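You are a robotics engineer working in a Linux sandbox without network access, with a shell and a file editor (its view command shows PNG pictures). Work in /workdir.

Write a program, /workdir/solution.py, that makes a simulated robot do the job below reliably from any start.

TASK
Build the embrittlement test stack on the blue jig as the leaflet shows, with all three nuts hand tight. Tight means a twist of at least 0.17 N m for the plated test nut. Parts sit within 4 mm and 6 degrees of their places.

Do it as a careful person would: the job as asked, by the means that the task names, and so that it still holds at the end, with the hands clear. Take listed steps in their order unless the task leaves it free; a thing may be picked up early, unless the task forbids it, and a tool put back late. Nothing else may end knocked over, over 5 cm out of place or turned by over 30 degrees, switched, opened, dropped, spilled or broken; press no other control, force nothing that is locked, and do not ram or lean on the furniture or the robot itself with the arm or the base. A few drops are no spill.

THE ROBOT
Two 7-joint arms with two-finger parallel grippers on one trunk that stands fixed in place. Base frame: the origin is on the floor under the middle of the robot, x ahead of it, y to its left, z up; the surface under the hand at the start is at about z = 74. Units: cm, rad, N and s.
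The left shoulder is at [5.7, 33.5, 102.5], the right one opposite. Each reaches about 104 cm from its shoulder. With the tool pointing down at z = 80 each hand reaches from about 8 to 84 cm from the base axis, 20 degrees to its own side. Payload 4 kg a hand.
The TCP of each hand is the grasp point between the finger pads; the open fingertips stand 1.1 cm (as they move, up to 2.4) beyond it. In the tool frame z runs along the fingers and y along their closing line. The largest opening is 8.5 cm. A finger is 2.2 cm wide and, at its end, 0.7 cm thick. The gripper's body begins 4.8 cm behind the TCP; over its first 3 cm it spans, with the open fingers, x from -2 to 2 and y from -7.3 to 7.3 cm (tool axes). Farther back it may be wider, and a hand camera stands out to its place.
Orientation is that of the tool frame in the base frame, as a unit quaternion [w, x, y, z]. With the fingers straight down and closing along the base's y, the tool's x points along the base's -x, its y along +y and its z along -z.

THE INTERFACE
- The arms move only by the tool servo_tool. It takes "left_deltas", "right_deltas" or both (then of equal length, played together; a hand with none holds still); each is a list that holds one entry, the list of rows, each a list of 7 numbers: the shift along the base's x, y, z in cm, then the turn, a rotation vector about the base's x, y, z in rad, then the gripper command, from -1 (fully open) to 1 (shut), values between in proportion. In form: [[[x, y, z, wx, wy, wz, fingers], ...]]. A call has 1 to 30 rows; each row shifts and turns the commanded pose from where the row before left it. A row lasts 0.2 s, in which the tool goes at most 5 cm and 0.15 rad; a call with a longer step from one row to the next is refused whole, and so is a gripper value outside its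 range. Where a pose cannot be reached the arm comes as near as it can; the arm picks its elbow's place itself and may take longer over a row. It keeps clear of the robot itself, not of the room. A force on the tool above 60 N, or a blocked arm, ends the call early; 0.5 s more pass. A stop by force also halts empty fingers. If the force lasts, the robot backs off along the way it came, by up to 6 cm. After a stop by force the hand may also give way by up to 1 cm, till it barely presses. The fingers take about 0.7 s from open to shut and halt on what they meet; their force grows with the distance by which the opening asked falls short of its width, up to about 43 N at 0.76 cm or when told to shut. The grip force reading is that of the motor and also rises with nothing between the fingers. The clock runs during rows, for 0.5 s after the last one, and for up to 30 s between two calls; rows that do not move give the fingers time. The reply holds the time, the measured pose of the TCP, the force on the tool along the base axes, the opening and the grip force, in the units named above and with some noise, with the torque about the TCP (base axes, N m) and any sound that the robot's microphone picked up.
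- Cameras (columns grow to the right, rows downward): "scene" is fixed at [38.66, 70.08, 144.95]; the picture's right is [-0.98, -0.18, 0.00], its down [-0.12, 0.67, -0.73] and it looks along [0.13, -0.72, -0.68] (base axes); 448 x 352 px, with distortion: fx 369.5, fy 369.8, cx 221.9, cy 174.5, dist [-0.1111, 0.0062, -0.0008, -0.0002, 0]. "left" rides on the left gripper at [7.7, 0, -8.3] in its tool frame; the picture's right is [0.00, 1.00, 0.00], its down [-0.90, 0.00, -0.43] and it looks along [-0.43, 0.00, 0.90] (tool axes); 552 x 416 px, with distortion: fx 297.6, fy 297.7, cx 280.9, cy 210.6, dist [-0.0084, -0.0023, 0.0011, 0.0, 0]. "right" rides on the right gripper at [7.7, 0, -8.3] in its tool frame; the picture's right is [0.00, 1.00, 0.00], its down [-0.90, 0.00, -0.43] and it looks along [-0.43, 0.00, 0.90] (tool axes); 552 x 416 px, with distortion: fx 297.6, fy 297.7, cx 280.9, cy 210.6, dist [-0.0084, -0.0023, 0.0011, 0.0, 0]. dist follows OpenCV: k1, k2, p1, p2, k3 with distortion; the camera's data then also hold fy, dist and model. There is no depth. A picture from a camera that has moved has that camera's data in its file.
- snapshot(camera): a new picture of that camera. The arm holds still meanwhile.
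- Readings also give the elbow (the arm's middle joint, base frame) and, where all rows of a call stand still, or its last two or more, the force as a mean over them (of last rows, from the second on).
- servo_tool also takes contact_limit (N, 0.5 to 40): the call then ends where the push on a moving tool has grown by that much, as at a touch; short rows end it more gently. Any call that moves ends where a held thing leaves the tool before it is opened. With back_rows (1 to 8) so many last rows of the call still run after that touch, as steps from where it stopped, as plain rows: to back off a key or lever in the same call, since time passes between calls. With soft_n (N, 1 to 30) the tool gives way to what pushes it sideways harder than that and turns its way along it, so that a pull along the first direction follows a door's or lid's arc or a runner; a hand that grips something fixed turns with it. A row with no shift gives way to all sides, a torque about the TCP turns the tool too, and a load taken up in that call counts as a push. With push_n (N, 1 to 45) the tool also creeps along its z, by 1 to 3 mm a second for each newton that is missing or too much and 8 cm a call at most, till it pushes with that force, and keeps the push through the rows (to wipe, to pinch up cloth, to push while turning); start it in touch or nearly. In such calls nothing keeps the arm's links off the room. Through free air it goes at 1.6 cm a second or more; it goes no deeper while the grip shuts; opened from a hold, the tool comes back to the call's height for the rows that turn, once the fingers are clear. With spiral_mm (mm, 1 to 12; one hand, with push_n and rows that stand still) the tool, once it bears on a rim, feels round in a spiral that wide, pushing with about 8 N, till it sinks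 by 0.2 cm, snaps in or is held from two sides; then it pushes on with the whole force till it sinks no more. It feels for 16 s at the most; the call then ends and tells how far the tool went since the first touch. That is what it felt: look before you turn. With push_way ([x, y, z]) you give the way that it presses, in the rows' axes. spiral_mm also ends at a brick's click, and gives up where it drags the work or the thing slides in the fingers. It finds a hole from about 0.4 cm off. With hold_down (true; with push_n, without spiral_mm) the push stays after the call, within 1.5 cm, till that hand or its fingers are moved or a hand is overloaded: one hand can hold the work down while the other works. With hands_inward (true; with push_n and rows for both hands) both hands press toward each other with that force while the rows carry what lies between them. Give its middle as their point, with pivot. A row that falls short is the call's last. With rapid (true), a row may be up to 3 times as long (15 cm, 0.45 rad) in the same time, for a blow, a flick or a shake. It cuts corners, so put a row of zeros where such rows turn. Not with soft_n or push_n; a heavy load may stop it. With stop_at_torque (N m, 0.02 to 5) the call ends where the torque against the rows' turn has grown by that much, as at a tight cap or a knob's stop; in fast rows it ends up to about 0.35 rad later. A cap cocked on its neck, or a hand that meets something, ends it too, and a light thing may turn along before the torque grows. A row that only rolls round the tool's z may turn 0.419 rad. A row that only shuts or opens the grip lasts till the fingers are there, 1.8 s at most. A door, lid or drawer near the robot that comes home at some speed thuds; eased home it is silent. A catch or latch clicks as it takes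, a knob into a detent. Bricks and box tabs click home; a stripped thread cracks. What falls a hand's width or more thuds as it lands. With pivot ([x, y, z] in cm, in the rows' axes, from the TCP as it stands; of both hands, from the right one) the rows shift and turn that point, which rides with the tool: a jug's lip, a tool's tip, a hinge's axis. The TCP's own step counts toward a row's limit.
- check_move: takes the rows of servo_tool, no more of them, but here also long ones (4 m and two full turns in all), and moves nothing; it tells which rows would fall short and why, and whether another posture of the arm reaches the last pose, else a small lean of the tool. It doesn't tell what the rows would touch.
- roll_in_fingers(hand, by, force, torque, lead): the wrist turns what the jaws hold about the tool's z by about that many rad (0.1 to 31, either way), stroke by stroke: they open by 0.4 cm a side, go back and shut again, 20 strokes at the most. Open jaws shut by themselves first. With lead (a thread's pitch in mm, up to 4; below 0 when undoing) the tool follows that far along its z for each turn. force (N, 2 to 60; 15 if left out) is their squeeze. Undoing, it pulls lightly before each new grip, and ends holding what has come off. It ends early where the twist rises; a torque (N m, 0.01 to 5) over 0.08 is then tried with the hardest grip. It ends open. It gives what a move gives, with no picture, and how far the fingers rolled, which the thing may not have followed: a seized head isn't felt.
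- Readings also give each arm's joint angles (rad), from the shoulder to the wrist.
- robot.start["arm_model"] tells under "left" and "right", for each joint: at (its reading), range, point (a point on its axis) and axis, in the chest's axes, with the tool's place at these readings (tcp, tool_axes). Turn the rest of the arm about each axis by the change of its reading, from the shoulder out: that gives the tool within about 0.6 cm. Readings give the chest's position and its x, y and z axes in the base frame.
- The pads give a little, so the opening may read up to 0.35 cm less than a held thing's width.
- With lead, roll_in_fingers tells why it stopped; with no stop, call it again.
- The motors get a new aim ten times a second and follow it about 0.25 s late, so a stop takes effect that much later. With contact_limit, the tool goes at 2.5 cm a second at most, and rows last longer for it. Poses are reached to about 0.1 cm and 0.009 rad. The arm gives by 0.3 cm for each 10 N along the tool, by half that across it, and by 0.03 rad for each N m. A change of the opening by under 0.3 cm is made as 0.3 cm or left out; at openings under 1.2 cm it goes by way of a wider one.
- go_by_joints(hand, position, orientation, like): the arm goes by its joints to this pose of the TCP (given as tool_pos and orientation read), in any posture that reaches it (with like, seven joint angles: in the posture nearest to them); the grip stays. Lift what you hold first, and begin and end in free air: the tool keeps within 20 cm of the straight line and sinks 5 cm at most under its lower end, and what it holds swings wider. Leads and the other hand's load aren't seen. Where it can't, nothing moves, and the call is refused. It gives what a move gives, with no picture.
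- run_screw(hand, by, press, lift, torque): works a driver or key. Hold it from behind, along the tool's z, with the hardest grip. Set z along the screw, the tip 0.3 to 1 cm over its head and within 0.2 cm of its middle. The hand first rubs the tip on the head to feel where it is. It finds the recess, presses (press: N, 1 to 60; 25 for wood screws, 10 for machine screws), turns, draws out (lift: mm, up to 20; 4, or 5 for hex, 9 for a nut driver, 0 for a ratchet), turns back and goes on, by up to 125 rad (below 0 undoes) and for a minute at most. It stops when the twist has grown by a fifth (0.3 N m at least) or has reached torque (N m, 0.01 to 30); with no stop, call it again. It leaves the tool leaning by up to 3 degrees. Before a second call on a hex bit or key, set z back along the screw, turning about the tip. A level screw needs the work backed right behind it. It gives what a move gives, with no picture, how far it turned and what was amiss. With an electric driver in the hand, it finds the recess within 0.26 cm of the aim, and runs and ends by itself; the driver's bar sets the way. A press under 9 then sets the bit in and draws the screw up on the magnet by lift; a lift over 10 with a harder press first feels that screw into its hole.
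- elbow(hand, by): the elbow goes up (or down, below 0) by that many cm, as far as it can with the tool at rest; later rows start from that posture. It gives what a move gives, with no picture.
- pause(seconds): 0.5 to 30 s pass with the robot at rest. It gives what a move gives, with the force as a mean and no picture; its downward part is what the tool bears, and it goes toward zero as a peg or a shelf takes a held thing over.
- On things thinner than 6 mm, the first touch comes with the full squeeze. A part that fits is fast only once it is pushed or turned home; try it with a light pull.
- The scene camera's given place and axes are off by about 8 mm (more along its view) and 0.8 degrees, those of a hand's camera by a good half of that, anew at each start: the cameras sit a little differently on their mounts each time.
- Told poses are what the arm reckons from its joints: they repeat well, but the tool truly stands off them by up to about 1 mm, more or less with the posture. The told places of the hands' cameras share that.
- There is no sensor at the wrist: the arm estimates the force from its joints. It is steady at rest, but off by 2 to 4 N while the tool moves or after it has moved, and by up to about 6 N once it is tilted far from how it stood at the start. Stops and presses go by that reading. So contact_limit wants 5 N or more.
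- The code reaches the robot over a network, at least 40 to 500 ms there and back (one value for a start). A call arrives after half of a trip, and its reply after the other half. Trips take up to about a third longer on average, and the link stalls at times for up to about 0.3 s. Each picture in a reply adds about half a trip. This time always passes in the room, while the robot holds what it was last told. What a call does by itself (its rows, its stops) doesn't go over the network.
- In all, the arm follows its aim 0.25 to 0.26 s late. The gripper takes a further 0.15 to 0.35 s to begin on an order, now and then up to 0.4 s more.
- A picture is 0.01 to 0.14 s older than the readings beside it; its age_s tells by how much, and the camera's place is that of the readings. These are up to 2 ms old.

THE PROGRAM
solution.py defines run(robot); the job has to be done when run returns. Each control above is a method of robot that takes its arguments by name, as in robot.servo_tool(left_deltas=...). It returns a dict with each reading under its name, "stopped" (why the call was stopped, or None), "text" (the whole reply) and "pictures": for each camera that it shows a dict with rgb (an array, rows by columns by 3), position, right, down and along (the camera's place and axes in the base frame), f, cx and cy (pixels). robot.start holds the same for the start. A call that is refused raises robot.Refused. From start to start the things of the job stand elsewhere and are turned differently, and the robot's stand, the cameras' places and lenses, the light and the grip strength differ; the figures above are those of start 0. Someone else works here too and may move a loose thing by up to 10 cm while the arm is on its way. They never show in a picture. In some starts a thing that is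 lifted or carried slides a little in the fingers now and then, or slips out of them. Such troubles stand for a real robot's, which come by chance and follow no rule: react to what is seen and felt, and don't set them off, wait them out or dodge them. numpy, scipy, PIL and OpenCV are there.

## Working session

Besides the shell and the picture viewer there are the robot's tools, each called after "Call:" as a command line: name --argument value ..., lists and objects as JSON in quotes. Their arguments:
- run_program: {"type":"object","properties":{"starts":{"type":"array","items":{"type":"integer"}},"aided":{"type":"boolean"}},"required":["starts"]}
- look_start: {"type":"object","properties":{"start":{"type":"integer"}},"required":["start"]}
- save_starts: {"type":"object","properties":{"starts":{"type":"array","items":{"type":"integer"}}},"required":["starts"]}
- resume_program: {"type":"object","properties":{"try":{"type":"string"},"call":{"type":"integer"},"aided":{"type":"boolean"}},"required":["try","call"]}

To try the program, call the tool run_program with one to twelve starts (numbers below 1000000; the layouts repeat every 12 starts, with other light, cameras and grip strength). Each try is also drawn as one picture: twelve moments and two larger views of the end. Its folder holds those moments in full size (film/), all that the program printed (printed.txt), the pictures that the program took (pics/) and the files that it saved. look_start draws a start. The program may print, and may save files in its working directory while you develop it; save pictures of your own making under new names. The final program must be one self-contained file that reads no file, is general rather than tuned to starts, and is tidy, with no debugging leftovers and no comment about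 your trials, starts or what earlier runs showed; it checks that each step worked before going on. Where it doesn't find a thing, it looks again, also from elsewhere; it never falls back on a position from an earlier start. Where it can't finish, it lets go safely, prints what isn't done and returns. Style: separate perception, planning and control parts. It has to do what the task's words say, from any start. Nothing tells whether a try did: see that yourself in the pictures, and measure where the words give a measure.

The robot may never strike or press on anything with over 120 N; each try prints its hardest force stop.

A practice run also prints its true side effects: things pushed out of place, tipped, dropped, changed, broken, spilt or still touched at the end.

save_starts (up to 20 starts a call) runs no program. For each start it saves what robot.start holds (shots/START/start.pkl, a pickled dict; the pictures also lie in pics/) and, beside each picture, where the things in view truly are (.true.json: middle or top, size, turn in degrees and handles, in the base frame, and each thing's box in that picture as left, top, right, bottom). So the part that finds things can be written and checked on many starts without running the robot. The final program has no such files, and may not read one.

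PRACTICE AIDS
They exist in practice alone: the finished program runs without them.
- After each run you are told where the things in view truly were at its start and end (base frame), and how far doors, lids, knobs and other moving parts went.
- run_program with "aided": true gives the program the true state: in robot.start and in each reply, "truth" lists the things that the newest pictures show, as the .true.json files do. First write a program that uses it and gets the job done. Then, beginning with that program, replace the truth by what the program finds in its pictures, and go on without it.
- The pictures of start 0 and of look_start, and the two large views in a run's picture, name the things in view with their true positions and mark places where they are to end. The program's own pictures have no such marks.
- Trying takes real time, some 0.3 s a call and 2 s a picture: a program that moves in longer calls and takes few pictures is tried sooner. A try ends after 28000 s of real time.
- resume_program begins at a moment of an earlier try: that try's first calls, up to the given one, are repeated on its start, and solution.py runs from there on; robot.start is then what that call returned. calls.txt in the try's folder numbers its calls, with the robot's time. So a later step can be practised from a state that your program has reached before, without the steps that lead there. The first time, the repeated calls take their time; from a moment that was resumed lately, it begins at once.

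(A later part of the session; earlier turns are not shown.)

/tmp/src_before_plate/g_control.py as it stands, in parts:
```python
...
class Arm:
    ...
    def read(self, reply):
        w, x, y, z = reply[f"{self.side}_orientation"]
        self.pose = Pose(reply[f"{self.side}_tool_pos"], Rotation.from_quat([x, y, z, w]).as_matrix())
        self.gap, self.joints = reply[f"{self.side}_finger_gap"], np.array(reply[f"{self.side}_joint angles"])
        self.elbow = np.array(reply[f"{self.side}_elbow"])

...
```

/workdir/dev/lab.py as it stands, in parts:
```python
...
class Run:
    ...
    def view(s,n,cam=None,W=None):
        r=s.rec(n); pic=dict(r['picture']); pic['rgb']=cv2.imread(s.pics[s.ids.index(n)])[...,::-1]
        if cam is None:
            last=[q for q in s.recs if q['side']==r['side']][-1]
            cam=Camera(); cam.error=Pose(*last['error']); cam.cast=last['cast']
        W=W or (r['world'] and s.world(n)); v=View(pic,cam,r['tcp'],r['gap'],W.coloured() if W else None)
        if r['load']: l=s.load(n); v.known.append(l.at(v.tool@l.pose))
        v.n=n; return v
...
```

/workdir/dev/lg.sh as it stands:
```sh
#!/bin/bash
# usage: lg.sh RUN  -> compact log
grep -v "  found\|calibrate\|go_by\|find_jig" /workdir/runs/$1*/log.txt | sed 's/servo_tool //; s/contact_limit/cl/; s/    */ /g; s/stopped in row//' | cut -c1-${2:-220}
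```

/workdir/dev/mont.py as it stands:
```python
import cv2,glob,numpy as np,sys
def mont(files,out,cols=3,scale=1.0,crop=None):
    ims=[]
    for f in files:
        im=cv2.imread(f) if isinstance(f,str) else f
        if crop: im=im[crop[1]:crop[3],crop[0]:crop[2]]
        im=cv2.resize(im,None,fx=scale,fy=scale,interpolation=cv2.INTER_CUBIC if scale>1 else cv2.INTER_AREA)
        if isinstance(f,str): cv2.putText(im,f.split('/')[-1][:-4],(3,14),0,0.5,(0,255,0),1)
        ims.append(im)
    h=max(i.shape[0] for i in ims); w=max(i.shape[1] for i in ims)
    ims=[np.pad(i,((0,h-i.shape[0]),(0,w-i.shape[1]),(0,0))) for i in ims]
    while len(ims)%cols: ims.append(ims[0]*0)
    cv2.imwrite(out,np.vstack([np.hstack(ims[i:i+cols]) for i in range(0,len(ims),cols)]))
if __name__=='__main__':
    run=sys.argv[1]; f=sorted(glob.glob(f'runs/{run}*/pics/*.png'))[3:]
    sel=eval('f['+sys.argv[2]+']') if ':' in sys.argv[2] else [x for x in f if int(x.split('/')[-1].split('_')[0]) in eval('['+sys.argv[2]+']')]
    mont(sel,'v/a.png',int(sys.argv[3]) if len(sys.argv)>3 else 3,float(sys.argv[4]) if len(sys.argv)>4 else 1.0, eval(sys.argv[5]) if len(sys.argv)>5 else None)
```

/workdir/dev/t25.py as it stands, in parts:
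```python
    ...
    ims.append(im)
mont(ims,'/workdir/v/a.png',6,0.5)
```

```bash
cd /workdir && dev/lg.sh 019_start103 230 | grep -n "" | sed -n '/washer/,$p' | tail -n +1 | awk 'NR>0' | tail -95
```

```text
136:[332  571  711] in_seat [330, 332] None 
137:[332  571  711] in_seat [330, 332] None 
138:[336  578  720] find_fallen nut [334, 336] ['nut[43.03  3.29 74.7 ] t0 y-3 s1.02 e8.1', 'nut[ 74.81 -18.14  75.72] t0 y29 s0.78 e4.2', 'nut[ 70.46 -24.41  75.17] t91 y85 s0.71 e2.8']
139:[336  578  720] examine [48.05  4.38 75.46] ('nut', 25) [334, 336] ['nut[43.03  3.29 74.7 ] t0 y-3 s1.02 e8.1 ', 'nut[ 74.81 -18.14  75.72] t0 y29 s0.78 e4.2 ', 'nut[ 70.46 -24.41  75.17] t91 y85 s0.71 e2.8 ']
140:[340  589  731] find_fallen nut [338, 340] ['nut[43.1 3.33 74.7 ] t0 y-1 s1.07 e8.8', 'nut[ 74.81 -18.14  75.72] t0 y29 s0.78 e4.2', 'nut[ 70.46 -24.41  75.17] t91 y85 s0.71 e2.8']
141:[340  589  731] examine [48.05  4.38 75.46] ('nut', 31) [338, 340] ['nut[43.1 3.33 74.7 ] t0 y-1 s1.07 e8.8 ', 'nut[ 74.81 -18.14  75.72] t0 y29 s0.78 e4.2 ', 'nut[ 70.46 -24.41  75.17] t91 y85 s0.71 e2.8 ']
142:[345  605  750] find_fallen nut [343, 345] ['nut[43.05  3.3  74.7 ] t0 y-6 s0.95 e6.9', 'nut[ 74.81 -18.14  75.72] t0 y29 s0.78 e4.2', 'nut[ 70.46 -24.41  75.17] t91 y85 s0.71 e2.8']
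143:[345  605  750] examine [48.05  4.38 75.46] ('nut', 38) [343, 345] ['nut[43.05  3.3  74.7 ] t0 y-6 s0.95 e6.9 ', 'nut[ 74.81 -18.14  75.72] t0 y29 s0.78 e4.2 ', 'nut[ 70.46 -24.41  75.17] t91 y85 s0.71 e2.8 ']
144:[345  605  750] inspected ['bolt[59.44 15.49 80.46] t0 y-89 s0.71 e1.3', 'bolt[59.44  9.99 80.46] t0 y-92 s0.45 e0.0', 'bolt[59.45  4.49 80.46] t0 y-89 s0.50 e0.2', 'plate[59.44  9.99 78.21] t0 y-90 s0.89 e8.8', 'sleeve[59.44  9.9
145:[349  617  758] find_fallen nut [347, 349] ['nut[43.06  3.3  74.7 ] t0 y-3 s1.09 e9.2', 'nut[ 74.81 -18.14  75.72] t0 y29 s0.78 e4.2', 'nut[ 70.46 -24.41  75.17] t91 y85 s0.71 e2.8']
146:[349  617  758] examine [43.05  3.3  74.7 ] ('nut',) [347, 349] ['nut[43.06  3.3  74.7 ] t0 y-3 s1.09 e9.2 ']
147:[350  617  759] grasp left nut[43.06  3.3  74.7 ] t0 y-3 s1.09 e9.2 tcp [43.06  3.3  76.64] lean 0 spin 66 open 4.2 w 2.4 slack 25.2 seat cost 0.5
148:[354  623  763] {'cl': 8.0} [43.01, 3.3, 76.62] gap 4.17 F [0.4, 0.5, -1.2]  
149:[356  626  766] picked gap 2.42 load [-0.05 -0. 1.92] 
150:[359  629  770] in_hand 359 d [ 0.31  0. -0.34] rot [0.03 2.02 0.08] s0.63 
151:[359  629  770] present seat [59.44  9.99 83.36] lean 0
152:[359  629  770] shift [0.05 0.02 0.  ] 
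153:[361  631  776] {'cl': 8.0} [59.78, 10.04, 86.97] gap 2.42 F [0.7, 0.6, 1.6]  4 (left hand): TOUCH 
154:[362  648  841] {'push_n': 10.0, 'spiral_mm': 5.0, 'push_way': [0.0, 0.0, -1.0]} [58.9, 9.99, 86.47] gap 2.42 F [5.1, -3.7, 5.0]  {'the left tool went since the first touch': [-0.88, -0.04, -0.48]}
155:[363  650  845] insert False off [-1.1 0.11  1.68] 
156:[365  651  854] MISHAP present the left arm fell short
157:[365  651  854] recover
158:[368  655  859] in_hand 368 d [ 0.22 -0.05  0.  ] rot [ 0.01  0.02 -0.03] s0.21 
159:[368  655  859] present table [44.46 -8.03 74.71] lean 2
160:[370  658  862] {'cl': 7.0} [44.9, -7.95, 77.6] gap 2.46 F [-1.1, -0.2, -1.2]  4 (left hand): TOUCH 
161:[371  659  863] set_down False
162:[374  661  867] in_hand 374 d [0.05 0.05 0.  ] rot [ 0.03  0.01 -0.05] s0.43 
163:[374  661  867] present table [41.45  0.97 74.71] lean 2
164:[376  663  870] {'cl': 7.0} [41.94, 0.97, 77.43] gap 2.42 F [0.6, 0.4, -1.4]  4 (left hand): TOUCH 
165:[377  664  872] set_down False
166:[380  668  877] in_hand 380 d [-0.7  -0. 1.17] rot [ 0.21  5.2  -0.52] s0.80 
167:[383  670  880] in_hand 383 d [-0. 0.01  0.  ] rot [ 0.03 -0. -0.22] s0.73 
168:[383  670  880] present table [41.44  9.97 74.71] lean 7
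169:[385  673  884] {'cl': 7.0} [41.5, 9.46, 77.33] gap 2.42 F [0.8, 1.3, -0.3]  7 (left hand): TOUCH 
170:[387  676  886] set_down True
171:[392  683  892] in_seat [390, 392] None 
172:[392  683  893] in_seat [390, 392] None 
173:[392  683  893] in_seat [390, 392] None 
174:[396  690  900] find_fallen nut [394, 396] ['nut[41.48  9.79 74.71] t0 y61 s1.07 e9.2', 'nut[ 74.81 -18.14  75.72] t0 y29 s0.78 e4.2', 'nut[ 70.46 -24.41  75.17] t91 y85 s0.71 e2.8']
175:[396  690  900] examine [41.44  9.97 74.71] ('nut', 25) [394, 396] ['nut[41.48  9.79 74.71] t0 y61 s1.07 e9.2 ', 'nut[ 74.81 -18.14  75.72] t0 y29 s0.78 e4.2 ', 'nut[ 70.46 -24.41  75.17] t91 y85 s0.71 e2.8 ']
176:[401  702  909] find_fallen nut [398, 401] ['nut[41.5 9.83 74.7 ] t0 y62 s0.97 e8.0', 'nut[ 74.81 -18.14  75.72] t0 y29 s0.78 e4.2', 'nut[ 70.46 -24.41  75.17] t91 y85 s0.71 e2.8']
177:[401  702  909] examine [41.44  9.97 74.71] ('nut', 31) [398, 401] ['nut[41.5 9.83 74.7 ] t0 y62 s0.97 e8.0 ', 'nut[ 74.81 -18.14  75.72] t0 y29 s0.78 e4.2 ', 'nut[ 70.46 -24.41  75.17] t91 y85 s0.71 e2.8 ']
178:[405  709  918] find_fallen nut [403, 405] ['nut[41.49  9.8  74.7 ] t0 y57 s1.03 e7.8', 'nut[ 74.81 -18.14  75.72] t0 y29 s0.78 e4.2', 'nut[ 70.46 -24.41  75.17] t91 y85 s0.71 e2.8']
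179:[405  709  918] examine [41.44  9.97 74.71] ('nut', 38) [403, 405] ['nut[41.49  9.8  74.7 ] t0 y57 s1.03 e7.8 ', 'nut[ 74.81 -18.14  75.72] t0 y29 s0.78 e4.2 ', 'nut[ 70.46 -24.41  75.17] t91 y85 s0.71 e2.8 ']
180:[405  709  918] inspected ['bolt[59.44 15.49 80.46] t0 y-89 s0.78 e1.6', 'bolt[59.44  9.99 80.46] t0 y-92 s0.61 e0.7', 'bolt[59.45  4.49 80.46] t0 y-89 s0.93 e1.9', 'plate[59.44  9.99 78.21] t0 y-90 s0.78 e5.2', 'sleeve[59.44  9.9
181:[409  718  924] find_fallen nut [407, 409] ['nut[41.49  9.81 74.69] t0 y61 s0.99 e8.0', 'nut[ 74.81 -18.14  75.72] t0 y29 s0.78 e4.2', 'nut[ 70.46 -24.41  75.17] t91 y85 s0.71 e2.8']
182:[409  718  924] examine [41.49  9.8  74.7 ] ('nut',) [407, 409] ['nut[41.49  9.81 74.69] t0 y61 s0.99 e8.0 ']
183:[412  725  928] grasp right nut[41.49  9.81 74.69] t0 y61 s0.99 e8.0 tcp [41.49  9.81 76.63] lean 0 spin 80 open 4.2 w 2.4 slack 17.4 seat cost 0.7
184:[416  732  933] {'cl': 8.0} [41.57, 9.79, 76.67] gap 4.25 F [-2.5, 0.4, 1.5]  
185:[418  735  937] picked gap 2.42 load [0.02 0. 1.98] 
186:[421  738  942] in_hand 421 d [-0. 0.02  0.  ] rot [-0. -0.05  0.04] s0.59 
187:[421  738  942] present seat [59.45  4.49 83.36] lean 0
188:[421  738  942] shift [0.03 0.06 0.  ] 
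189:[423  741  948] {'cl': 8.0} [59.54, 4.52, 86.58] gap 2.42 F [0.4, 0.4, 3.0]  5 (right hand): TOUCH 
190:[423  741  948] insert True off [0.07 0.03 1.24] 
191:[424  807 1094] roll_in_fingers (17.977, '') [59.44, 4.5, 86.13] gap 3.59 F [0.0, 0.4, 0.4]  
192:[425  867 1218] roll_in_fingers (12.741, '') [59.48, 4.55, 85.78] gap 3.59 F [-1.7, 0.1, 0.3]  
193:[426  918 1315] roll_in_fingers (6.964, '') [59.46, 4.47, 85.57] gap 3.63 F [-1.0, -0.2, 0.6] the twist at the wrist rose to the torque asked for 
194:[429  923 1320] in_seat [429] ('d', array([-0.  ,  0.02,  0.13]), 's0.79') 
195:[433  929 1328] find_fallen nut [431, 433] ['nut[ 74.77 -18.19  75.71] t0 y30 s0.93 e7.2', 'nut[ 70.46 -24.46  75.13] t88 y84 s0.77 e4.2']
196:[433  929 1328] examine [ 74.81 -18.14  75.72] ('nut',) [431, 433] ['nut[ 74.77 -18.19  75.71] t0 y30 s0.93 e7.2 ']
197:[434  929 1329] grasp right nut[ 74.77 -18.19  75.71] t0 y30 s0.93 e7.2 tcp [ 74.77 -18.19  77.65] lean 0 spin 73 open 4.2 w 2.4 slack 3.0 seat cost 1.9
198:[438  938 1334] {'cl': 8.0} [74.83, -18.13, 77.67] gap 4.25 F [0.6, 0.8, 1.6]  
199:[440  941 1339] picked gap 2.42 load [-0.02 -0. 2.06] 
200:[443  945 1345] in_hand 443 d [-0.05  0.02 -0.  ] rot [-0. -0.02 -0.01] s0.56 
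201:[443  945 1345] present seat [59.44  9.99 83.36] lean 0
202:[443  945 1345] shift [ 0.04 -0. 0.  ] 
203:[445  948 1350] {'cl': 8.0} [59.46, 9.98, 86.62] gap 2.42 F [-0.7, -0.1, 7.1]  
204:[445  948 1350] insert True off [0.09 0.01 1.2 ] 
205:[446 1014 1499] roll_in_fingers (17.977, '') [59.47, 10.0, 86.26] gap 3.59 F [-1.3, 0.3, 0.8]  
206:[447 1074 1629] roll_in_fingers (12.566, '') [59.47, 9.97, 85.95] gap 3.59 F [-0.8, -0.7, -0.2]  
207:[448 1126 1744] roll_in_fingers (6.964, '') [59.53, 9.99, 85.73] gap 3.59 F [-0.7, 0.7, 1.1] the twist at the wrist rose to the torque asked for 
208:[451 1129 1747] in_seat [451] ('d', array([0.04, 0.02, 0.18]), 's0.95') 
209:[455 1135 1754] examine [ 70.46 -24.46  75.13] ('nut',) [453, 455] ['nut[ 70.5  -24.39  75.2 ] t88 y83 s0.83 e3.7 ']
210:[456 1135 1755] grasp right nut[ 70.5  -24.39  75.2 ] t88 y83 s0.83 e3.7 tcp [ 70.36 -25.66  76.74] lean 42 spin 60 open 4.6 w 2.8 slack 10.4 DETOUR cost 10.7
211:[460 1145 1761] {'cl': 8.0} [70.43, -25.64, 76.75] gap 4.64 F [-1.2, 1.2, -1.2]  
212:[462 1148 1764] picked gap 2.77 load [-0.13  0. 2.  ] 
213:[465 1153 1770] in_hand 465 d [-0.06 -0.11  0.  ] rot [-0. -0.01 -0.3 ] s0.79 
214:[465 1153 1770] present table [41.45  6.97 74.71] lean 50
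215:[467 1155 1773] {'cl': 7.0} [40.77, 8.4, 76.37] gap 2.77 F [1.4, 2.3, 3.3]  
216:[469 1158 1774] set_down True
217:[473 1165 1780] examine [41.45  6.97 74.71] ('nut',) [471, 473] ['nut[41.46  7.1  74.71] t0 y-50 s1.03 e8.4 ']
218:[476 1173 1786] grasp left nut[41.46  7.1  74.71] t0 y-50 s1.03 e8.4 tcp [41.46  7.1  76.66] lean 0 spin 76 open 4.2 w 2.4 slack 28.8 seat cost 0.6
219:[480 1180 1791] {'cl': 8.0} [41.49, 7.08, 76.64] gap 4.21 F [0.8, -0.6, -1.7]  
220:[482 1183 1794] picked gap 2.42 load [0.03 0. 1.99] 
221:[485 1186 1799] in_hand 485 d [ 0. -0.03 -0.  ] rot [-0.01 -0.02  0.13] s0.55 
222:[485 1186 1799] present seat [59.44 15.49 83.36] lean 0
223:[485 1186 1799] shift [ 0.04 -0.03  0.  ] 
224:[487 1189 1804] {'cl': 8.0} [59.46, 15.51, 86.57] gap 2.42 F [1.1, 0.7, 0.4]  5 (left hand): TOUCH 
225:[487 1189 1804] insert True off [ 0.01 -0.03  1.22] 
226:[488 1250 1933] roll_in_fingers (13.614, '') [59.42, 15.48, 86.14] gap 3.59 F [0.2, -0.8, -0.9]  
227:[489 1323 2084] roll_in_fingers (15.708, '') [59.44, 15.5, 85.71] gap 3.59 F [1.7, -0.1, 0.1]  
228:[490 1376 2189] roll_in_fingers (8.308, '') [59.45, 15.51, 85.52] gap 3.59 F [0.3, 0.6, -0.3] the twist at the wrist rose to the torque asked for 
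229:[493 1379 2192] in_seat [493] ('d', array([-0.01,  0.01, -0.02]), 's0.95') 
230:[494 1382 2194] end
```

View /workdir/runs/019_start103/film.png

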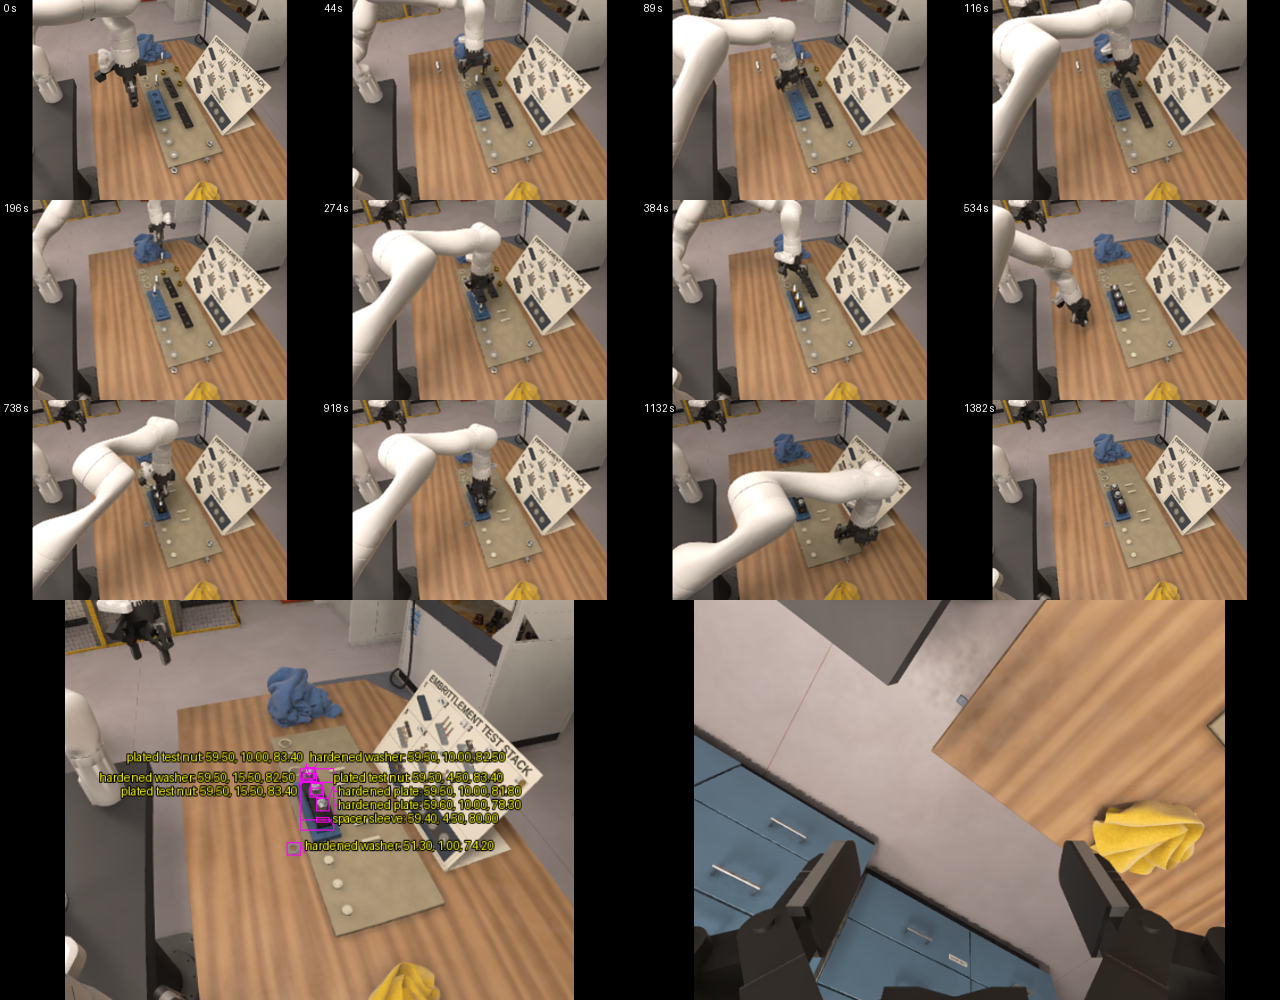

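```bash
cd /workdir && dev/lg.sh 019_start103 260 | sed -n '92,137p'; sed -n '355,372p' runs/019_start103/calls.txt | cut -c1-260; grep -n "^36[0-9] " runs/019_start103/joints.txt | cut -c1-200
```

```text
[244  432  503] present seat [59.45  4.49 82.41] lean 0
[244  432  503] shift [0.09 0.03 0.  ] 
[246  436  517] {'cl': 8.0} [59.6, 4.56, 84.59] gap 3.35 F [-0.4, 0.0, 1.8]  10 (right hand): TOUCH 
[246  436  517] insert True off [0.15 0.07 0.19] 
[250  440  526] in_seat [250] ('d', array([0.01, 0.12, 0.28]), 's0.89') 
[254  446  531] examine [ 57.99 -18.47  75.99] ('washer',) [252, 254] ['washer[ 57.96 -18.48  75.99] t0 y-0 s1.06 e9.3 ']
[255  446  532] grasp right washer[ 57.96 -18.48  75.99] t0 y-0 s1.06 e9.3 tcp [ 57.8  -18.43  77.99] lean 5 spin 36 open 5.0 w 3.2 slack 21.7 seat cost 0.5
[259  453  538] {'cl': 8.0} [57.83, -18.49, 78.0] gap 5.03 F [-1.4, 1.3, -0.1]  
[261  456  543] picked gap 3.35 load [ 0.06 -0. 2.04] 
[264  460  549] in_hand 264 d [-0.05  0.01 -0.01] rot [ 0.  -0.1 -0. ] s0.83 
[264  460  549] present seat [59.44  9.99 82.41] lean 5
[264  460  549] shift [0.07 0.03 0.  ] 
[266  464  563] {'cl': 8.0} [59.36, 10.08, 84.69] gap 3.35 F [-0.9, -0.8, 0.6]  10 (right hand): TOUCH 
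[266  464  563] insert True off [0.08 0.1  0.26] 
[270  469  575] in_seat [270] ('d', array([-0.04,  0.08,  0.19]), 's0.85') 
[274  474  582] examine [ 57.97 -11.97  76.12] ('washer',) [272, 274] ['washer[ 57.98 -11.93  76.1 ] t1 y59 s1.02 e8.8 ']
[277  484  589] grasp left washer[ 57.98 -11.93  76.1 ] t1 y59 s1.02 e8.8 tcp [ 57.81 -11.95  78.1 ] lean 5 spin 43 open 5.0 w 3.2 slack 5.9 seat cost 0.9
[281  491  594] {'cl': 8.0} [57.71, -12.06, 78.11] gap 5.03 F [-0.1, -0.1, 0.1]  
[283  494  602] picked gap 3.16 load [0.05 0. 1.99] 
[286  498  609] in_hand 286 d [-0.01  0.01 -0.  ] rot [ 0.01 -0.06 -0.01] s0.84 
[286  498  609] present seat [59.44 15.49 82.41] lean 5
[286  498  609] shift [ 0.09 -0.03  0.  ] 
[288  501  616] {'cl': 8.0} [59.4, 15.39, 86.41] gap 3.16 F [0.3, -0.4, -0.8]  5 (left hand): TOUCH 
[289  504  639] {'push_n': 10.0, 'spiral_mm': 5.0, 'push_way': [0.0, 0.0, -1.0]} [59.31, 15.43, 84.69] gap 3.16 F [-0.4, -0.9, 0.5]  3 (left hand): it sank and bears again, or is held from two sides {'the left tool went since the first touch': [-0.07, 0.03, -1
[289  504  639] insert True off [-0.02 -0.01  0.29] 
[293  509  650] in_seat [293] ('d', array([ 0.01, -0.09,  0.34]), 's0.97') 
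[298  518  660] find_fallen nut [296, 298] ['nut[ 56.19 -24.62  74.71] t0 y11 s0.97 e7.7', 'nut[ 74.81 -18.14  75.72] t0 y29 s0.78 e4.2', 'nut[ 70.46 -24.41  75.17] t91 y85 s0.71 e2.8']
[298  518  660] examine [ 56.18 -24.58  74.71] ('nut',) [296, 298] ['nut[ 56.19 -24.62  74.71] t0 y11 s0.97 e7.7 ']
[299  518  662] grasp right nut[ 56.19 -24.62  74.71] t0 y11 s0.97 e7.7 tcp [ 56.12 -24.28  76.97] lean 10 spin 107 open 3.6 w 2.4 slack 22.3 DETOUR cost 10.2
[303  527  667] {'cl': 8.0} [56.13, -24.33, 77.02] gap 3.55 F [-1.1, 0.2, 1.2]  
[305  530  670] picked gap 2.42 load [ 0.12 -0. 2.33] 
[308  534  676] in_hand 308 d [-0.06 -0.04  0.  ] rot [-0. -0.03  0.09] s0.78 
[308  534  676] present table [41.45  0.97 74.71] lean 10
[310  537  680] {'cl': 7.0} [41.22, 1.24, 77.01] gap 2.42 F [-1.9, 1.1, 0.7]  6 (right hand): TOUCH 
[312  540  682] set_down True
[316  546  688] find_fallen nut [314, 316] ['nut[41.42  1.11 74.72] t0 y60 s1.01 e8.1', 'nut[ 74.81 -18.14  75.72] t0 y29 s0.78 e4.2', 'nut[ 70.46 -24.41  75.17] t91 y85 s0.71 e2.8']
[316  546  688] examine [41.45  0.97 74.71] ('nut',) [314, 316] ['nut[41.42  1.11 74.72] t0 y60 s1.01 e8.1 ']
[319  553  693] grasp left nut[41.42  1.11 74.72] t0 y60 s1.01 e8.1 tcp [41.42  1.11 76.66] lean 0 spin 72 open 4.2 w 2.4 slack 25.1 seat cost 0.5
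[323  560  699] {'cl': 8.0} [41.49, 1.14, 76.6] gap 4.25 F [-0.5, -0.1, -1.4]  
[325  563  702] picked gap 2.42 load [0.07 0. 1.88] 
[327  564  704] {} [48.11, 4.41, 83.72] gap 0.0 F [0.2, 0.2, -1.0]  5 (left hand): the held thing left the tool 
[327  564  704] MISHAP present the nut slipped out of the left hand
[327  564  704] recover
[332  571  710] in_seat [330, 332] None 
[332  571  711] in_seat [330, 332] None 
[332  571  711] in_seat [330, 332] None 
355 624.6 s servo_tool
356 626.0 s servo_tool
357 626.1 s check_move
358 628.6 s servo_tool
359 628.7 s snapshot
360 629.8 s servo_tool
361 631.2 s servo_tool
362 648.4 s servo_tool
363 649.5 s servo_tool
364 649.6 s check_move
365 651.4 s servo_tool
366 651.4 s check_move
367 654.8 s servo_tool
368 654.9 s snapshot
369 656.1 s servo_tool
370 657.5 s servo_tool
371 658.7 s servo_tool
372 658.7 s check_move
232:360 left servo_tool 59.66 10.04 87.36 0.019 -0.131 0.991 0.005 35.7 26.71 131.6 0.229 0.812 -0.374 1.255 0.337 1.107 2.239
233:361 left servo_tool 59.78 10.04 86.97 0.017 -0.13 0.991 0.002 36.0 26.89 131.4 0.22 0.82 -0.379 1.255 0.335 1.098 2.244
234:362 left servo_tool 58.9 9.99 86.47 0.012 -0.13 0.991 -0.006 35.91 27.48 131.6 0.201 0.813 -0.403 1.295 0.335 1.072 2.239
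235:363 left servo_tool 58.56 10.17 86.63 0.009 -0.128 0.992 -0.004 35.82 27.59 131.7 0.197 0.808 -0.407 1.3 0.333 1.079 2.243
236:365 left servo_tool 59.65 15.84 88.91 0.012 -0.135 0.991 0.011 34.9 30.31 133.0 0.112 0.766 -0.403 1.302 0.344 1.129 2.311
237:367 left servo_tool 44.68 -8.07 80.3 0.021 0.0 1.0 0.0 32.69 15.1 129.6 0.609 0.874 -0.405 1.407 0.431 0.92 2.002
238:369 left servo_tool 44.88 -7.91 77.82 0.017 0.0 1.0 0.0 33.62 14.51 128.3 0.607 0.916 -0.396 1.414 0.443 0.878 1.997
```

```bash
cd /workdir/dev && cat > t29.py <<'EOF'
from lab import *
r=Run('019_start103')
print(r.ids[-75:])
ims=[]
for n in [i for i in r.ids if 300<=i<=335 or 358<=i<=392 or i in(421,429)]:
    v=r.view(n); im=np.ascontiguousarray(v.rgb[...,::-1]); cv2.putText(im,str(n),(5,25),0,0.9,(0,0,255),2); ims.append(im)
print(len(ims))
mont(ims,'/workdir/v/a.png',5,0.62)
EOF
python3 t29.py
```

```text
[191, 193, 196, 203, 209, 211, 213, 216, 223, 229, 231, 233, 237, 244, 250, 252, 254, 257, 264, 270, 272, 274, 279, 286, 293, 296, 298, 301, 308, 314, 316, 321, 330, 332, 334, 336, 338, 340, 343, 345, 347, 349, 352, 359, 368, 374, 380, 383, 390, 392, 394, 396, 398, 401, 403, 405, 407, 409, 414, 421, 429, 431, 433, 436, 443, 451, 453, 455, 458, 465, 471, 473, 478, 485, 493]
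17
```

View /workdir/v/a.png

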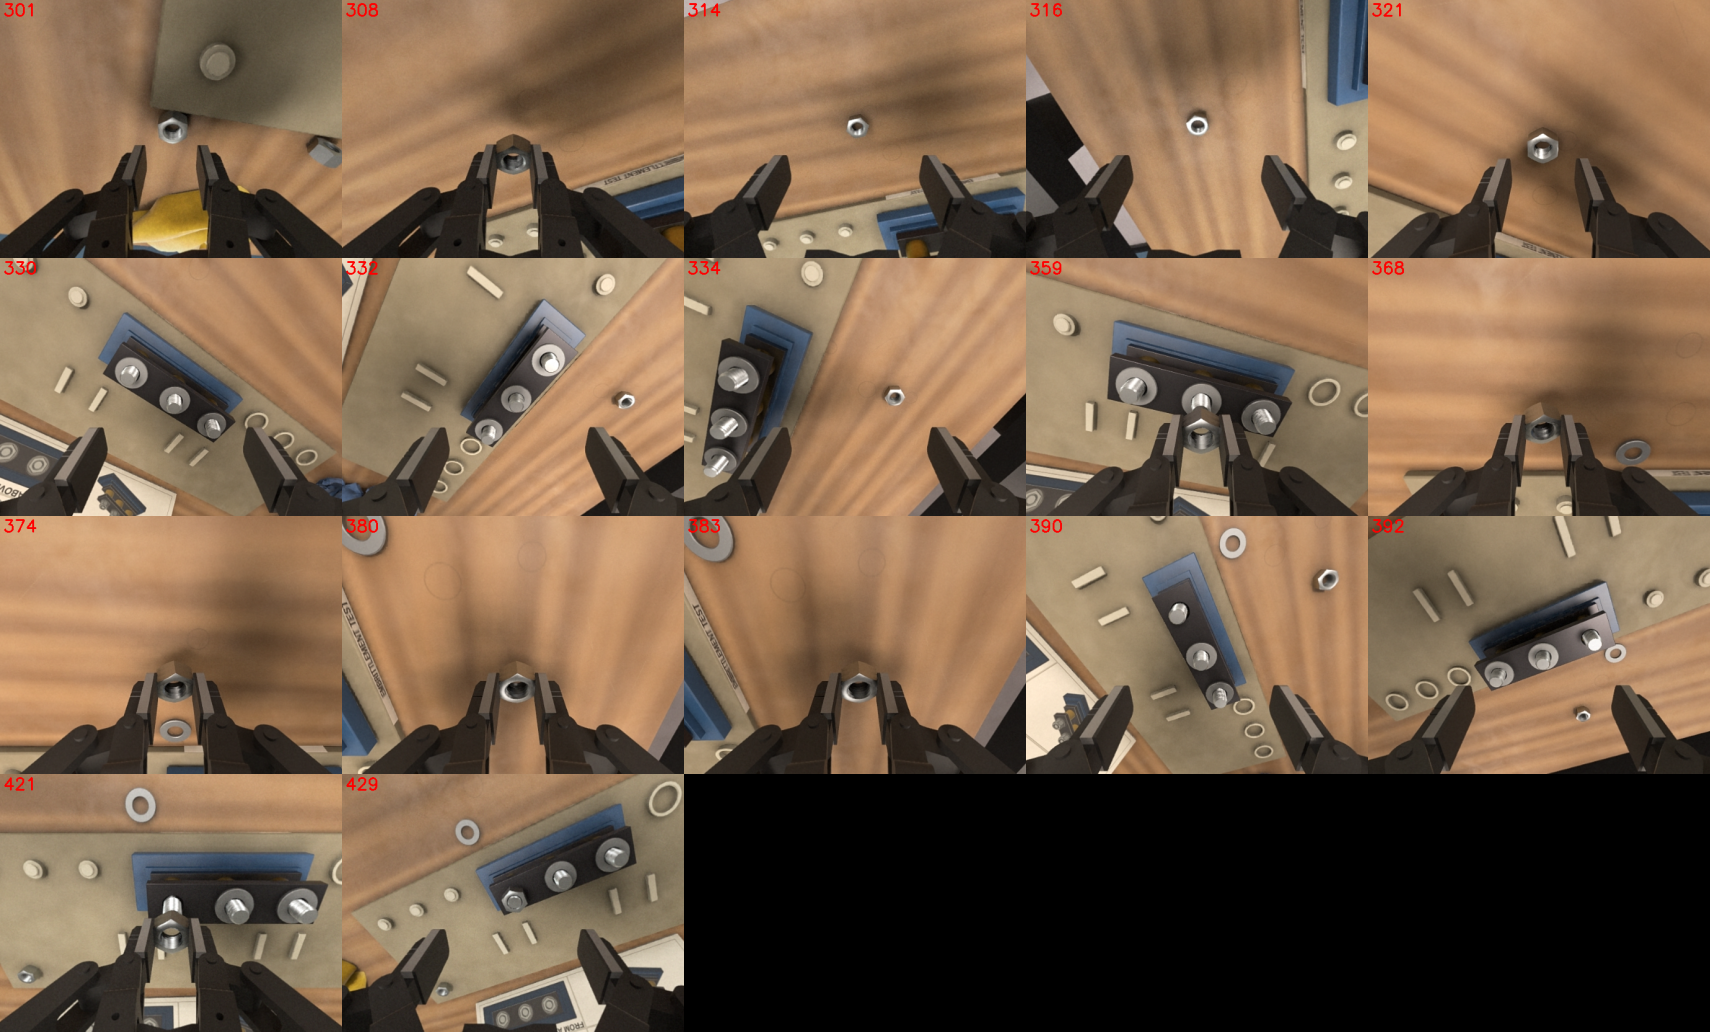

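```bash
cd /workdir && python3 - <<'EOF'
import glob,re,numpy as np
tot=0
for f in sorted(glob.glob('runs/0*/log.txt')):
    L=open(f).read().split('\n'); kind=None
    if int(f[5:8])<9: continue
    for i,l in enumerate(L):
        m=re.search(r'grasp (left|right) (\w+)',l)
        if m: kind=m.group(2)
        m=re.search(r'in_hand (\d+) d \[(.*?)\] rot \[(.*?)\] (s\S+)(.*)',l)
        if m:
            tot+=1
            d=np.array(m.group(2).split(),float); r=np.array(m.group(3).split(),float)
            if abs(d[0])>0.2 or abs(d[2])>0.1 or abs(r[1])>2: print(f[5:-8],kind,m.group(1),d,r,m.group(4),m.group(5)[:40])
print(tot)
EOF
grep -h -A1 "spiral" runs/01[3-9]*/log.txt | grep -v "^--" | sed "s/servo_tool {'push_n': 10.0, 'spiral_mm': 5.0, 'push_way': \[0.0, 0.0, -1.0\]}//; s/the .* tool went since the first touch//; s/stopped in row//; s/    */ /g" | cut -c1-200 | head -70
```

```text
011_start4 bolt 109 [ 0.54 -0.01 -0.06] [ -0.19 -10.6   -1.37] s1.24  err[-0.31  0.39  0.17] tilt 0 yaw -91.0
012_start12 bolt 91 [ 0.4  -0.02 -0.56] [ 0.07  1.3  -3.13] s1.10  err[-0.16  0.07  0.35] tilt 3 yaw 153.0
012_start12 bolt 145 [-0.35 -0.01  0.64] [0.02 1.88 0.08] s1.00  err[ 0.24 -0.16 -1.68] tilt 1 yaw 150.0
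012_start12 bolt 157 [0.06 0.01 0.7 ] [ -0.24 -30.94  -1.03] s0.57  err[ 0.37 -0.02 -5.42] tilt 2 yaw -154.
012_start13 bolt 82 [-0.91  0.04  1.42] [ 0.02 -0.27  0.13] s1.26  err[-0.76  0.45 -1.24] tilt 0 yaw -150.
012_start13 bolt 161 [ 0.41  0.05 -0.33] [ -0.57 -29.43  -2.03] s0.47  err[-0.56  0.11 -3.82] tilt 2 yaw -131.
012_start13 bolt 650 [ 0.57 -0.02 -1.06] [-0.01 -0.05  0.8 ] s0.82  err[-1.9   1.32 -1.96] tilt 32 yaw -157
012_start15 bolt 115 [-0.05  0.   -0.  ] [0.01 2.81 1.27] s0.80  err[ 0.18  0.04 -0.04] tilt 1 yaw 17.0
012_start22 washer 332 [ 0.05  0.02 -0.2 ] [-0.04 -0.93 -0.  ] s0.85  err[-0.1   0.1   0.12] tilt 1 yaw -75.0
012_start22 washer 352 [ 0.02  0.03 -0.15] [-0.01 -1.01 -0.  ] s0.88  err[-0.1   0.15  0.16] tilt 0 yaw -75.0
013_start12 bolt 90 [ 0.14  0.   -0.2 ] [0.02 3.05 2.56] s1.21  err[0.14 0.06 0.13] tilt 96 yaw 108.0
013_start12 bolt 112 [-0.11  0.04  0.35] [-13.38   7.35  -6.75] s1.00  err[ 0.37 -0.16  0.05] tilt 8 yaw -31.0
013_start12 bolt 137 [-0.06  0.08  0.38] [ 0.43 12.33 -0.17] s1.10  err[0.13 0.04 0.16] tilt 12 yaw -29.0
013_start12 bolt 140 [-0.41 -0.05  0.4 ] [-38.69  -5.7  -24.41] s1.06  err[ 0.29  0.08 -0.37] tilt 93 yaw 165.
013_start12 bolt 204 [-1.   -0.21  1.57] [-7.000e-02  0.000e+00 -9.962e+01] s1.13  err[ 0.79 -0.41 -1.58] tilt 0 yaw -47.0
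013_start12 bolt 283 [-0.86 -0.19  1.69] [-0.26  0.66  2.03] s1.12  err[ 0.51 -0.73 -1.65] tilt 0 yaw 149.0
013_start12 bolt 293 [-3.68  0.06 -0.13] [  8.06 -36.79 -25.3 ] s0.81  err[ 3.29 -3.41 -5.72] tilt 1 yaw 146.0
013_start12 bolt 349 [-0.84 -0.17  1.95] [-29.63   1.96 -33.3 ] s0.95  err[ 1.53 -0.1  -0.71] tilt 4 yaw -179.
013_start12 bolt 373 [-0.59 -0.2   1.6 ] [ -0.61   0.27 -60.27] s1.08  err[ 0.73 -0.43 -1.59] tilt 0 yaw 149.0
013_start12 bolt 385 [-1.06  0.11  0.87] [ 10.94 -28.38 -51.4 ] s0.75  err[ 2.26 -0.07 -6.55] tilt 1 yaw 161.0
013_start12 bolt 420 [-0.82 -0.2   1.62] [-32.81  -7.02 -32.68] s0.94  err[ 1.4   0.7  -0.48] tilt 4 yaw -150.
013_start12 bolt 454 [-1.07 -0.2   1.65] [-0.28 -0.19 -6.89] s1.00  err[ 0.81 -0.41 -1.7 ] tilt 1 yaw 96.0
013_start12 bolt 464 [-0.65  0.14  0.59] [ 12.9  -23.68 -62.66] s0.74  err[ 1.63 -0.7  -6.42] tilt 2 yaw 96.0
013_start12 bolt 489 [-0.72 -0.22  1.93] [-33.95  -1.57 -29.54] s0.94  err[ 1.74  0.84 -0.55] tilt 2 yaw 149.0
013_start12 bolt 579 [-0.67 -0.2   1.44] [-0.2   3.32 -3.08] s1.13  err[ 0.7  -0.41 -1.64] tilt 3 yaw -85.0
013_start12 bolt 623 [-0.49 -0.21  1.16] [  2.62   3.08 -56.02] s1.09  err[ 0.31 -0.5  -1.29] tilt 4 yaw -93.0
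013_start14 nut 343 [-0.27  0.08  0.33] [ 0.02 -3.2  -0.13] s1.06  err[0.53 0.13 0.09] tilt 2 yaw 62.0
013_start14 nut 394 [-0.24  0.03  0.22] [-0.06 -2.61  0.29] s0.71  err[ 0.22  0.06 -0.21] tilt 1 yaw 30.0
013_start14 nut 417 [ 0.    0.08 -0.  ] [ 0.05 -2.15  0.02] s0.62  err[ 0.06  0.14 -0.01] tilt 0 yaw 149.0
013_start15 bolt 111 [-0.37 -0.    0.43] [-0.04  2.17 -0.09] s1.36  err[-0.12  0.08 -0.7 ] tilt 4 yaw 33.0
013_start15 bolt 258 [-0.2  -0.01 -0.24] [-0.03 -4.23  0.3 ] s0.88  err[ 0.18  0.12 -0.04] tilt 90 yaw 120.
013_start15 sleeve 392 [-0.15  0.02  0.2 ] [-0.   -2.39  0.  ] s1.06  err[ 0.05 -0.01 -0.07] tilt 0 yaw 104.0
013_start15 washer 474 [ 0.02 -0.03 -0.09] [ 0.14 -3.77  0.03] s0.73  err[-0.01  0.02  0.01] tilt 3 yaw -91.0
013_start17 bolt 130 [-0.02 -0.05 -0.  ] [-0.02  2.48  0.77] s1.05  err[ 0.13 -0.   -0.03] tilt 98 yaw -57.
013_start17 sleeve 242 [-0.33 -0.03  0.29] [-0.04 -1.97  0.04] s1.16  err[ 0.31 -0.11 -0.16] tilt 1 yaw -90.0
013_start17 nut 363 [-0.13  0.01  0.1 ] [ 0.01 -2.2  -0.11] s0.72  err[ 0.15  0.04 -0.12] tilt 0 yaw -31.0
013_start17 nut 385 [-1.01 -0.05  0.77] [ -0.04 -20.18  -0.07] s0.79  err[ 0.87 -0.11 -1.09] tilt 0 yaw -150.
013_start19 washer 273 [ 0.28 -0.02 -0.44] [-0.08 -0.18 -0.  ] s0.89  err[-0.07 -0.07  0.18] tilt 1 yaw -60.0
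013_start22 bolt 143 [ 0.02 -0.03  0.38] [ 0.03 -4.35 -0.42] s1.13  err[-0.21 -0.13 -0.29] tilt 3 yaw -30.0
013_start22 sleeve 209 [-0.21 -0.02  0.14] [ 0.   -1.78 -0.02] s1.10  err[ 0.21 -0.   -0.14] tilt 0 yaw -35.0
013_start22 sleeve 249 [-0.14 -0.02  0.11] [-0.05 -2.29  0.01] s1.16  err[ 0.12  0.   -0.12] tilt 0 yaw 100.0
013_start22 washer 290 [ 0.08  0.02 -0.19] [-0.02 -0.39 -0.  ] s0.86  err[-0.06  0.13  0.2 ] tilt 0 yaw -61.0
013_start22 nut 390 [-0.21 -0.01  0.22] [ 0.03 -2.3  -0.16] s0.69  err[ 0.16  0.01 -0.13] tilt 1 yaw 90.0
015_start20 bolt 132 [-0.07  0.    0.27] [-29.95  -4.11  -1.46] s1.13  err[ 0.22 -0.06 -0.34] tilt 94 yaw -88.
015_start20 bolt 153 [-0.44  0.01  0.57] [-0.04 -1.45 -0.31] s1.33  err[-0.12 -0.12 -0.87] tilt 1 yaw -90.0
015_start20 washer 427 [ 0.07  0.02 -0.03] [ 0.03 -8.1   0.03] s0.77  err[-0.06  0.06 -0.04] tilt 2 yaw 56.0
015_start20 nut 562 [ 0.06  0.09 -0.01] [ 0.08 -3.06 -0.45] s0.80  err[ 0.05  0.11 -0.09] tilt 1 yaw 15.0
015_start24 bolt 148 [-0.07 -0.06  0.12] [-0.08 -0.43  3.14] s1.13  err[ 0.28  0.12 -0.13] tilt 95 yaw 133.
015_start24 plate 235 [-0.05  0.02  0.13] [ 0.07 -0.49 -0.23] s0.95  err[-0.1  -0.09 -0.17] tilt 1 yaw -90.0
015_start24 sleeve 337 [ 0.17  0.04 -0.3 ] [1.000e-02 1.028e+01 5.000e-02] s1.25  err[-0.15  0.08 -0.04] tilt 0 yaw -75.0
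015_start25 bolt 101 [-0.52 -0.01  0.5 ] [-0.04 -0.48  1.03] s1.26  err[-0.06 -0.01 -0.79] tilt 1 yaw -150.
015_start25 bolt 182 [-0.22  0.02 -0.  ] [ 0.    1.01 -0.21] s1.38  err[-0.04 -0.04 -0.52] tilt 2 yaw -90.0
015_start30 bolt 149 [-0.3   0.02  0.41] [-0.04 -3.16  0.78] s1.27  err[-0.19  0.09 -0.75] tilt 2 yaw -150.
015_start30 bolt 226 [-0.1   0.06  0.26] [ 0.09  0.86 -0.15] s0.83  err[ 0.09  0.27 -0.25] tilt 94 yaw -53.
015_start30 bolt 265 [-0.45  0.04  0.51] [-0.04 -1.6   0.58] s1.19  err[-0.11  0.22 -0.81] tilt 1 yaw -90.0
015_start30 sleeve 368 [-0.03  0.04 -0.01] [ 0.06 -2.64  0.01] s1.09  err[-0.04  0.17 -0.09] tilt 1 yaw 138.0
015_start30 sleeve 388 [-0.11  0.02  0.04] [ 0.08 -2.72  0.01] s1.09  err[ 0.07  0.16 -0.07] tilt 0 yaw -73.0
015_start33 sleeve 281 [-0.12  0.02  0.04] [-0.13 -2.04 -0.01] s1.00  err[ 0.03  0.04 -0.13] tilt 0 yaw 131.0
018_start1 sleeve 242 [-0.24  0.    0.17] [ 0.08 -1.84 -0.08] s1.08  err[ 0.3  -0.05 -0.05] tilt 0 yaw -134.
018_start16 bolt 69 [ 0.01 -0.01 -0.14] [0.62 0.58 2.42] s1.18  err[-0.08  0.06  0.02] tilt 0 yaw 88.0
018_start16 sleeve 177 [-0.02  0.04 -0.06] [ 0.04  6.77 -0.1 ] s0.97  err[ 0.14  0.18 -0.15] tilt 5 yaw 39.0
018_start16 sleeve 180 [-0.11  0.01  0.12] [ 0.12 -2.84 -0.21] s1.13  err[ 0.26  0.32 -0.18] tilt 2 yaw 69.0
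018_start6 sleeve 220 [ 0.02  0.03 -0.05] [0.17 3.15 0.04] s1.18  err[ 0.03  0.09 -0.06] tilt 5 yaw -88.0
019_start100 sleeve 172 [-0.15 -0.01  0.01] [-0.06 -2.38  0.05] s1.11  
019_start100 nut 294 [-1.63  0.02  1.46] [ 1.000e-02 -3.942e+01 -8.000e-02] s0.73  
019_start100 nut 297 [ 1.54  0.05 -1.38] [5.000e-02 3.653e+01 3.000e-02] s0.92  
019_start100 nut 344 [ 0.    0.08 -0.06] [ 0.09 -2.5  -0.12] s0.90  
019_start100 nut 362 [-1.62  0.02  1.6 ] [ -0.03 -27.88   0.07] s0.70  
019_start101 sleeve 229 [-0.14  0.    0.28] [ 0.04  1.14 -0.05] s0.95  
019_start101 nut 352 [-0.09  0.06  0.36] [ 0.03 -0.52 -0.02] s0.73  
019_start101 nut 416 [-0.03  0.07  0.05] [ 0.14 -4.58 -0.27] s0.77  
019_start103 sleeve 163 [-0.03  0.    0.02] [ 0.1  -2.34  0.01] s1.07  
019_start103 nut 359 [ 0.31  0.   -0.34] [0.03 2.02 0.08] s0.63  
019_start103 nut 368 [ 0.22 -0.05  0.  ] [ 0.01  0.02 -0.03] s0.21  
019_start103 nut 380 [-0.7  -0.    1.17] [ 0.21  5.2  -0.52] s0.80  
019_start104 sleeve 169 [-0.18  0.    0.03] [ 0.06 -2.3   0.01] s1.14  
019_start104 sleeve 189 [-0.17  0.01  0.14] [-0.04 -1.81  0.04] s1.08  
019_start104 nut 366 [-0.12  0.03  0.06] [-0.05 -2.17  0.12] s0.63  
019_start105 nut 309 [ 0.42  0.02 -0.45] [-0.06  2.35 -0.07] s0.73  
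019_start105 nut 319 [-0.52  0.03  0.55] [-0.02 -2.48 -0.07] s0.65  
613
[289  928 1463] [59.52, -9.72, 88.59] gap 1.57 F [-1.4, -0.4, 4.4]  {'': [0.41, -0.27, 0.09], 'hardest press of base, trunk or arm so far': '64 N', 'stops so far': 1}
[290  929 1465] insert False off [ 0.56 -0.17  2.5 ] err[-0.19 -0.7  -0.88] tilt 4 yaw -93.0
[379 1221 1877] [59.83, -10.12, 88.61] gap 1.57 F [-1.2, 0.7, 5.7]  {'': [0.51, -0.3, 0.1], 'hardest press of base, trunk or arm so far': '64 N', 'stops so far': 1}
[380 1222 1880] insert False off [ 0.81 -0.06  2.66] err[-0.19 -0.8  -0.88] tilt 3 yaw -94.0
[460 1422 2145] [59.39, -9.32, 88.64] gap 1.57 F [-1.7, -0.1, 6.0]  {'': [0.44, 0.36, 0.1], 'hardest press of base, trunk or arm so far': '64 N', 'stops so far': 1}
[461 1423 2148] insert False off [0.76 0.35 2.58] err[-0.29 -1. -0.88] tilt 4 yaw -96.0
[316  593 1070] [55.04, 0.49, 86.9] gap 2.41 F [-1.9, -5.0, 7.6]  {'': [0.26, 0.45, -0.31]}
[317  594 1075] insert False off [0.4  0.73 2.61] err[-0.53 -0.6  -2.39] tilt 1 yaw 149.0
[323  617 1157] [55.0, 0.2, 86.67] gap 2.41 F [-6.4, -3.7, 11.1]  {'': [0.39, 0.19, -0.14]}
[323  617 1157] insert True off [0.31 0.25 1.31] err[-0.43 -0.2  -1.29] tilt 3 yaw 150.0
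[171  362  684] [59.81, -0.41, 84.28] gap 1.6 F [-9.4, 2.3, 6.6]  {'': [0.33, 0.06, -0.06]}
[171  362  684] insert True off [ 0.18  0.18 -0.04] err[-0.19 -0.17 -0.12] tilt 3 yaw 150.0
[170  337  524] [59.42, -10.44, 84.36] gap 1.57 F [0.5, 0.3, 2.7]  3 (right hand): it sank and bears again, or is held from two sides {'': [-0.06, -0.29, -0.83], 'stopped in row 3 (right hand)': 'it s
[170  337  524] insert True off [ 0.03 -0.13  0.04] err[ 0.02  0.04 -0.12] tilt 0 yaw 30.0
[289  504  639] [59.31, 15.43, 84.69] gap 3.16 F [-0.4, -0.9, 0.5]  3 (left hand): it sank and bears again, or is held from two sides {'': [-0.07, 0.03, -1.73], 'stopped in row 3 (left hand)': 'it san
[289  504  639] insert True off [-0.02 -0.01  0.29] 
[362  648  841] [58.9, 9.99, 86.47] gap 2.42 F [5.1, -3.7, 5.0]  {'': [-0.88, -0.04, -0.48]}
[363  650  845] insert False off [-1.1 0.11  1.68] 
[315  571  791] [54.43, -0.57, 86.56] gap 2.41 F [-3.7, 7.9, 7.3]  {'': [-0.3, -0.16, -0.52]}
[316  572  796] insert False off [-0.1  -0.8 2.55] 
```

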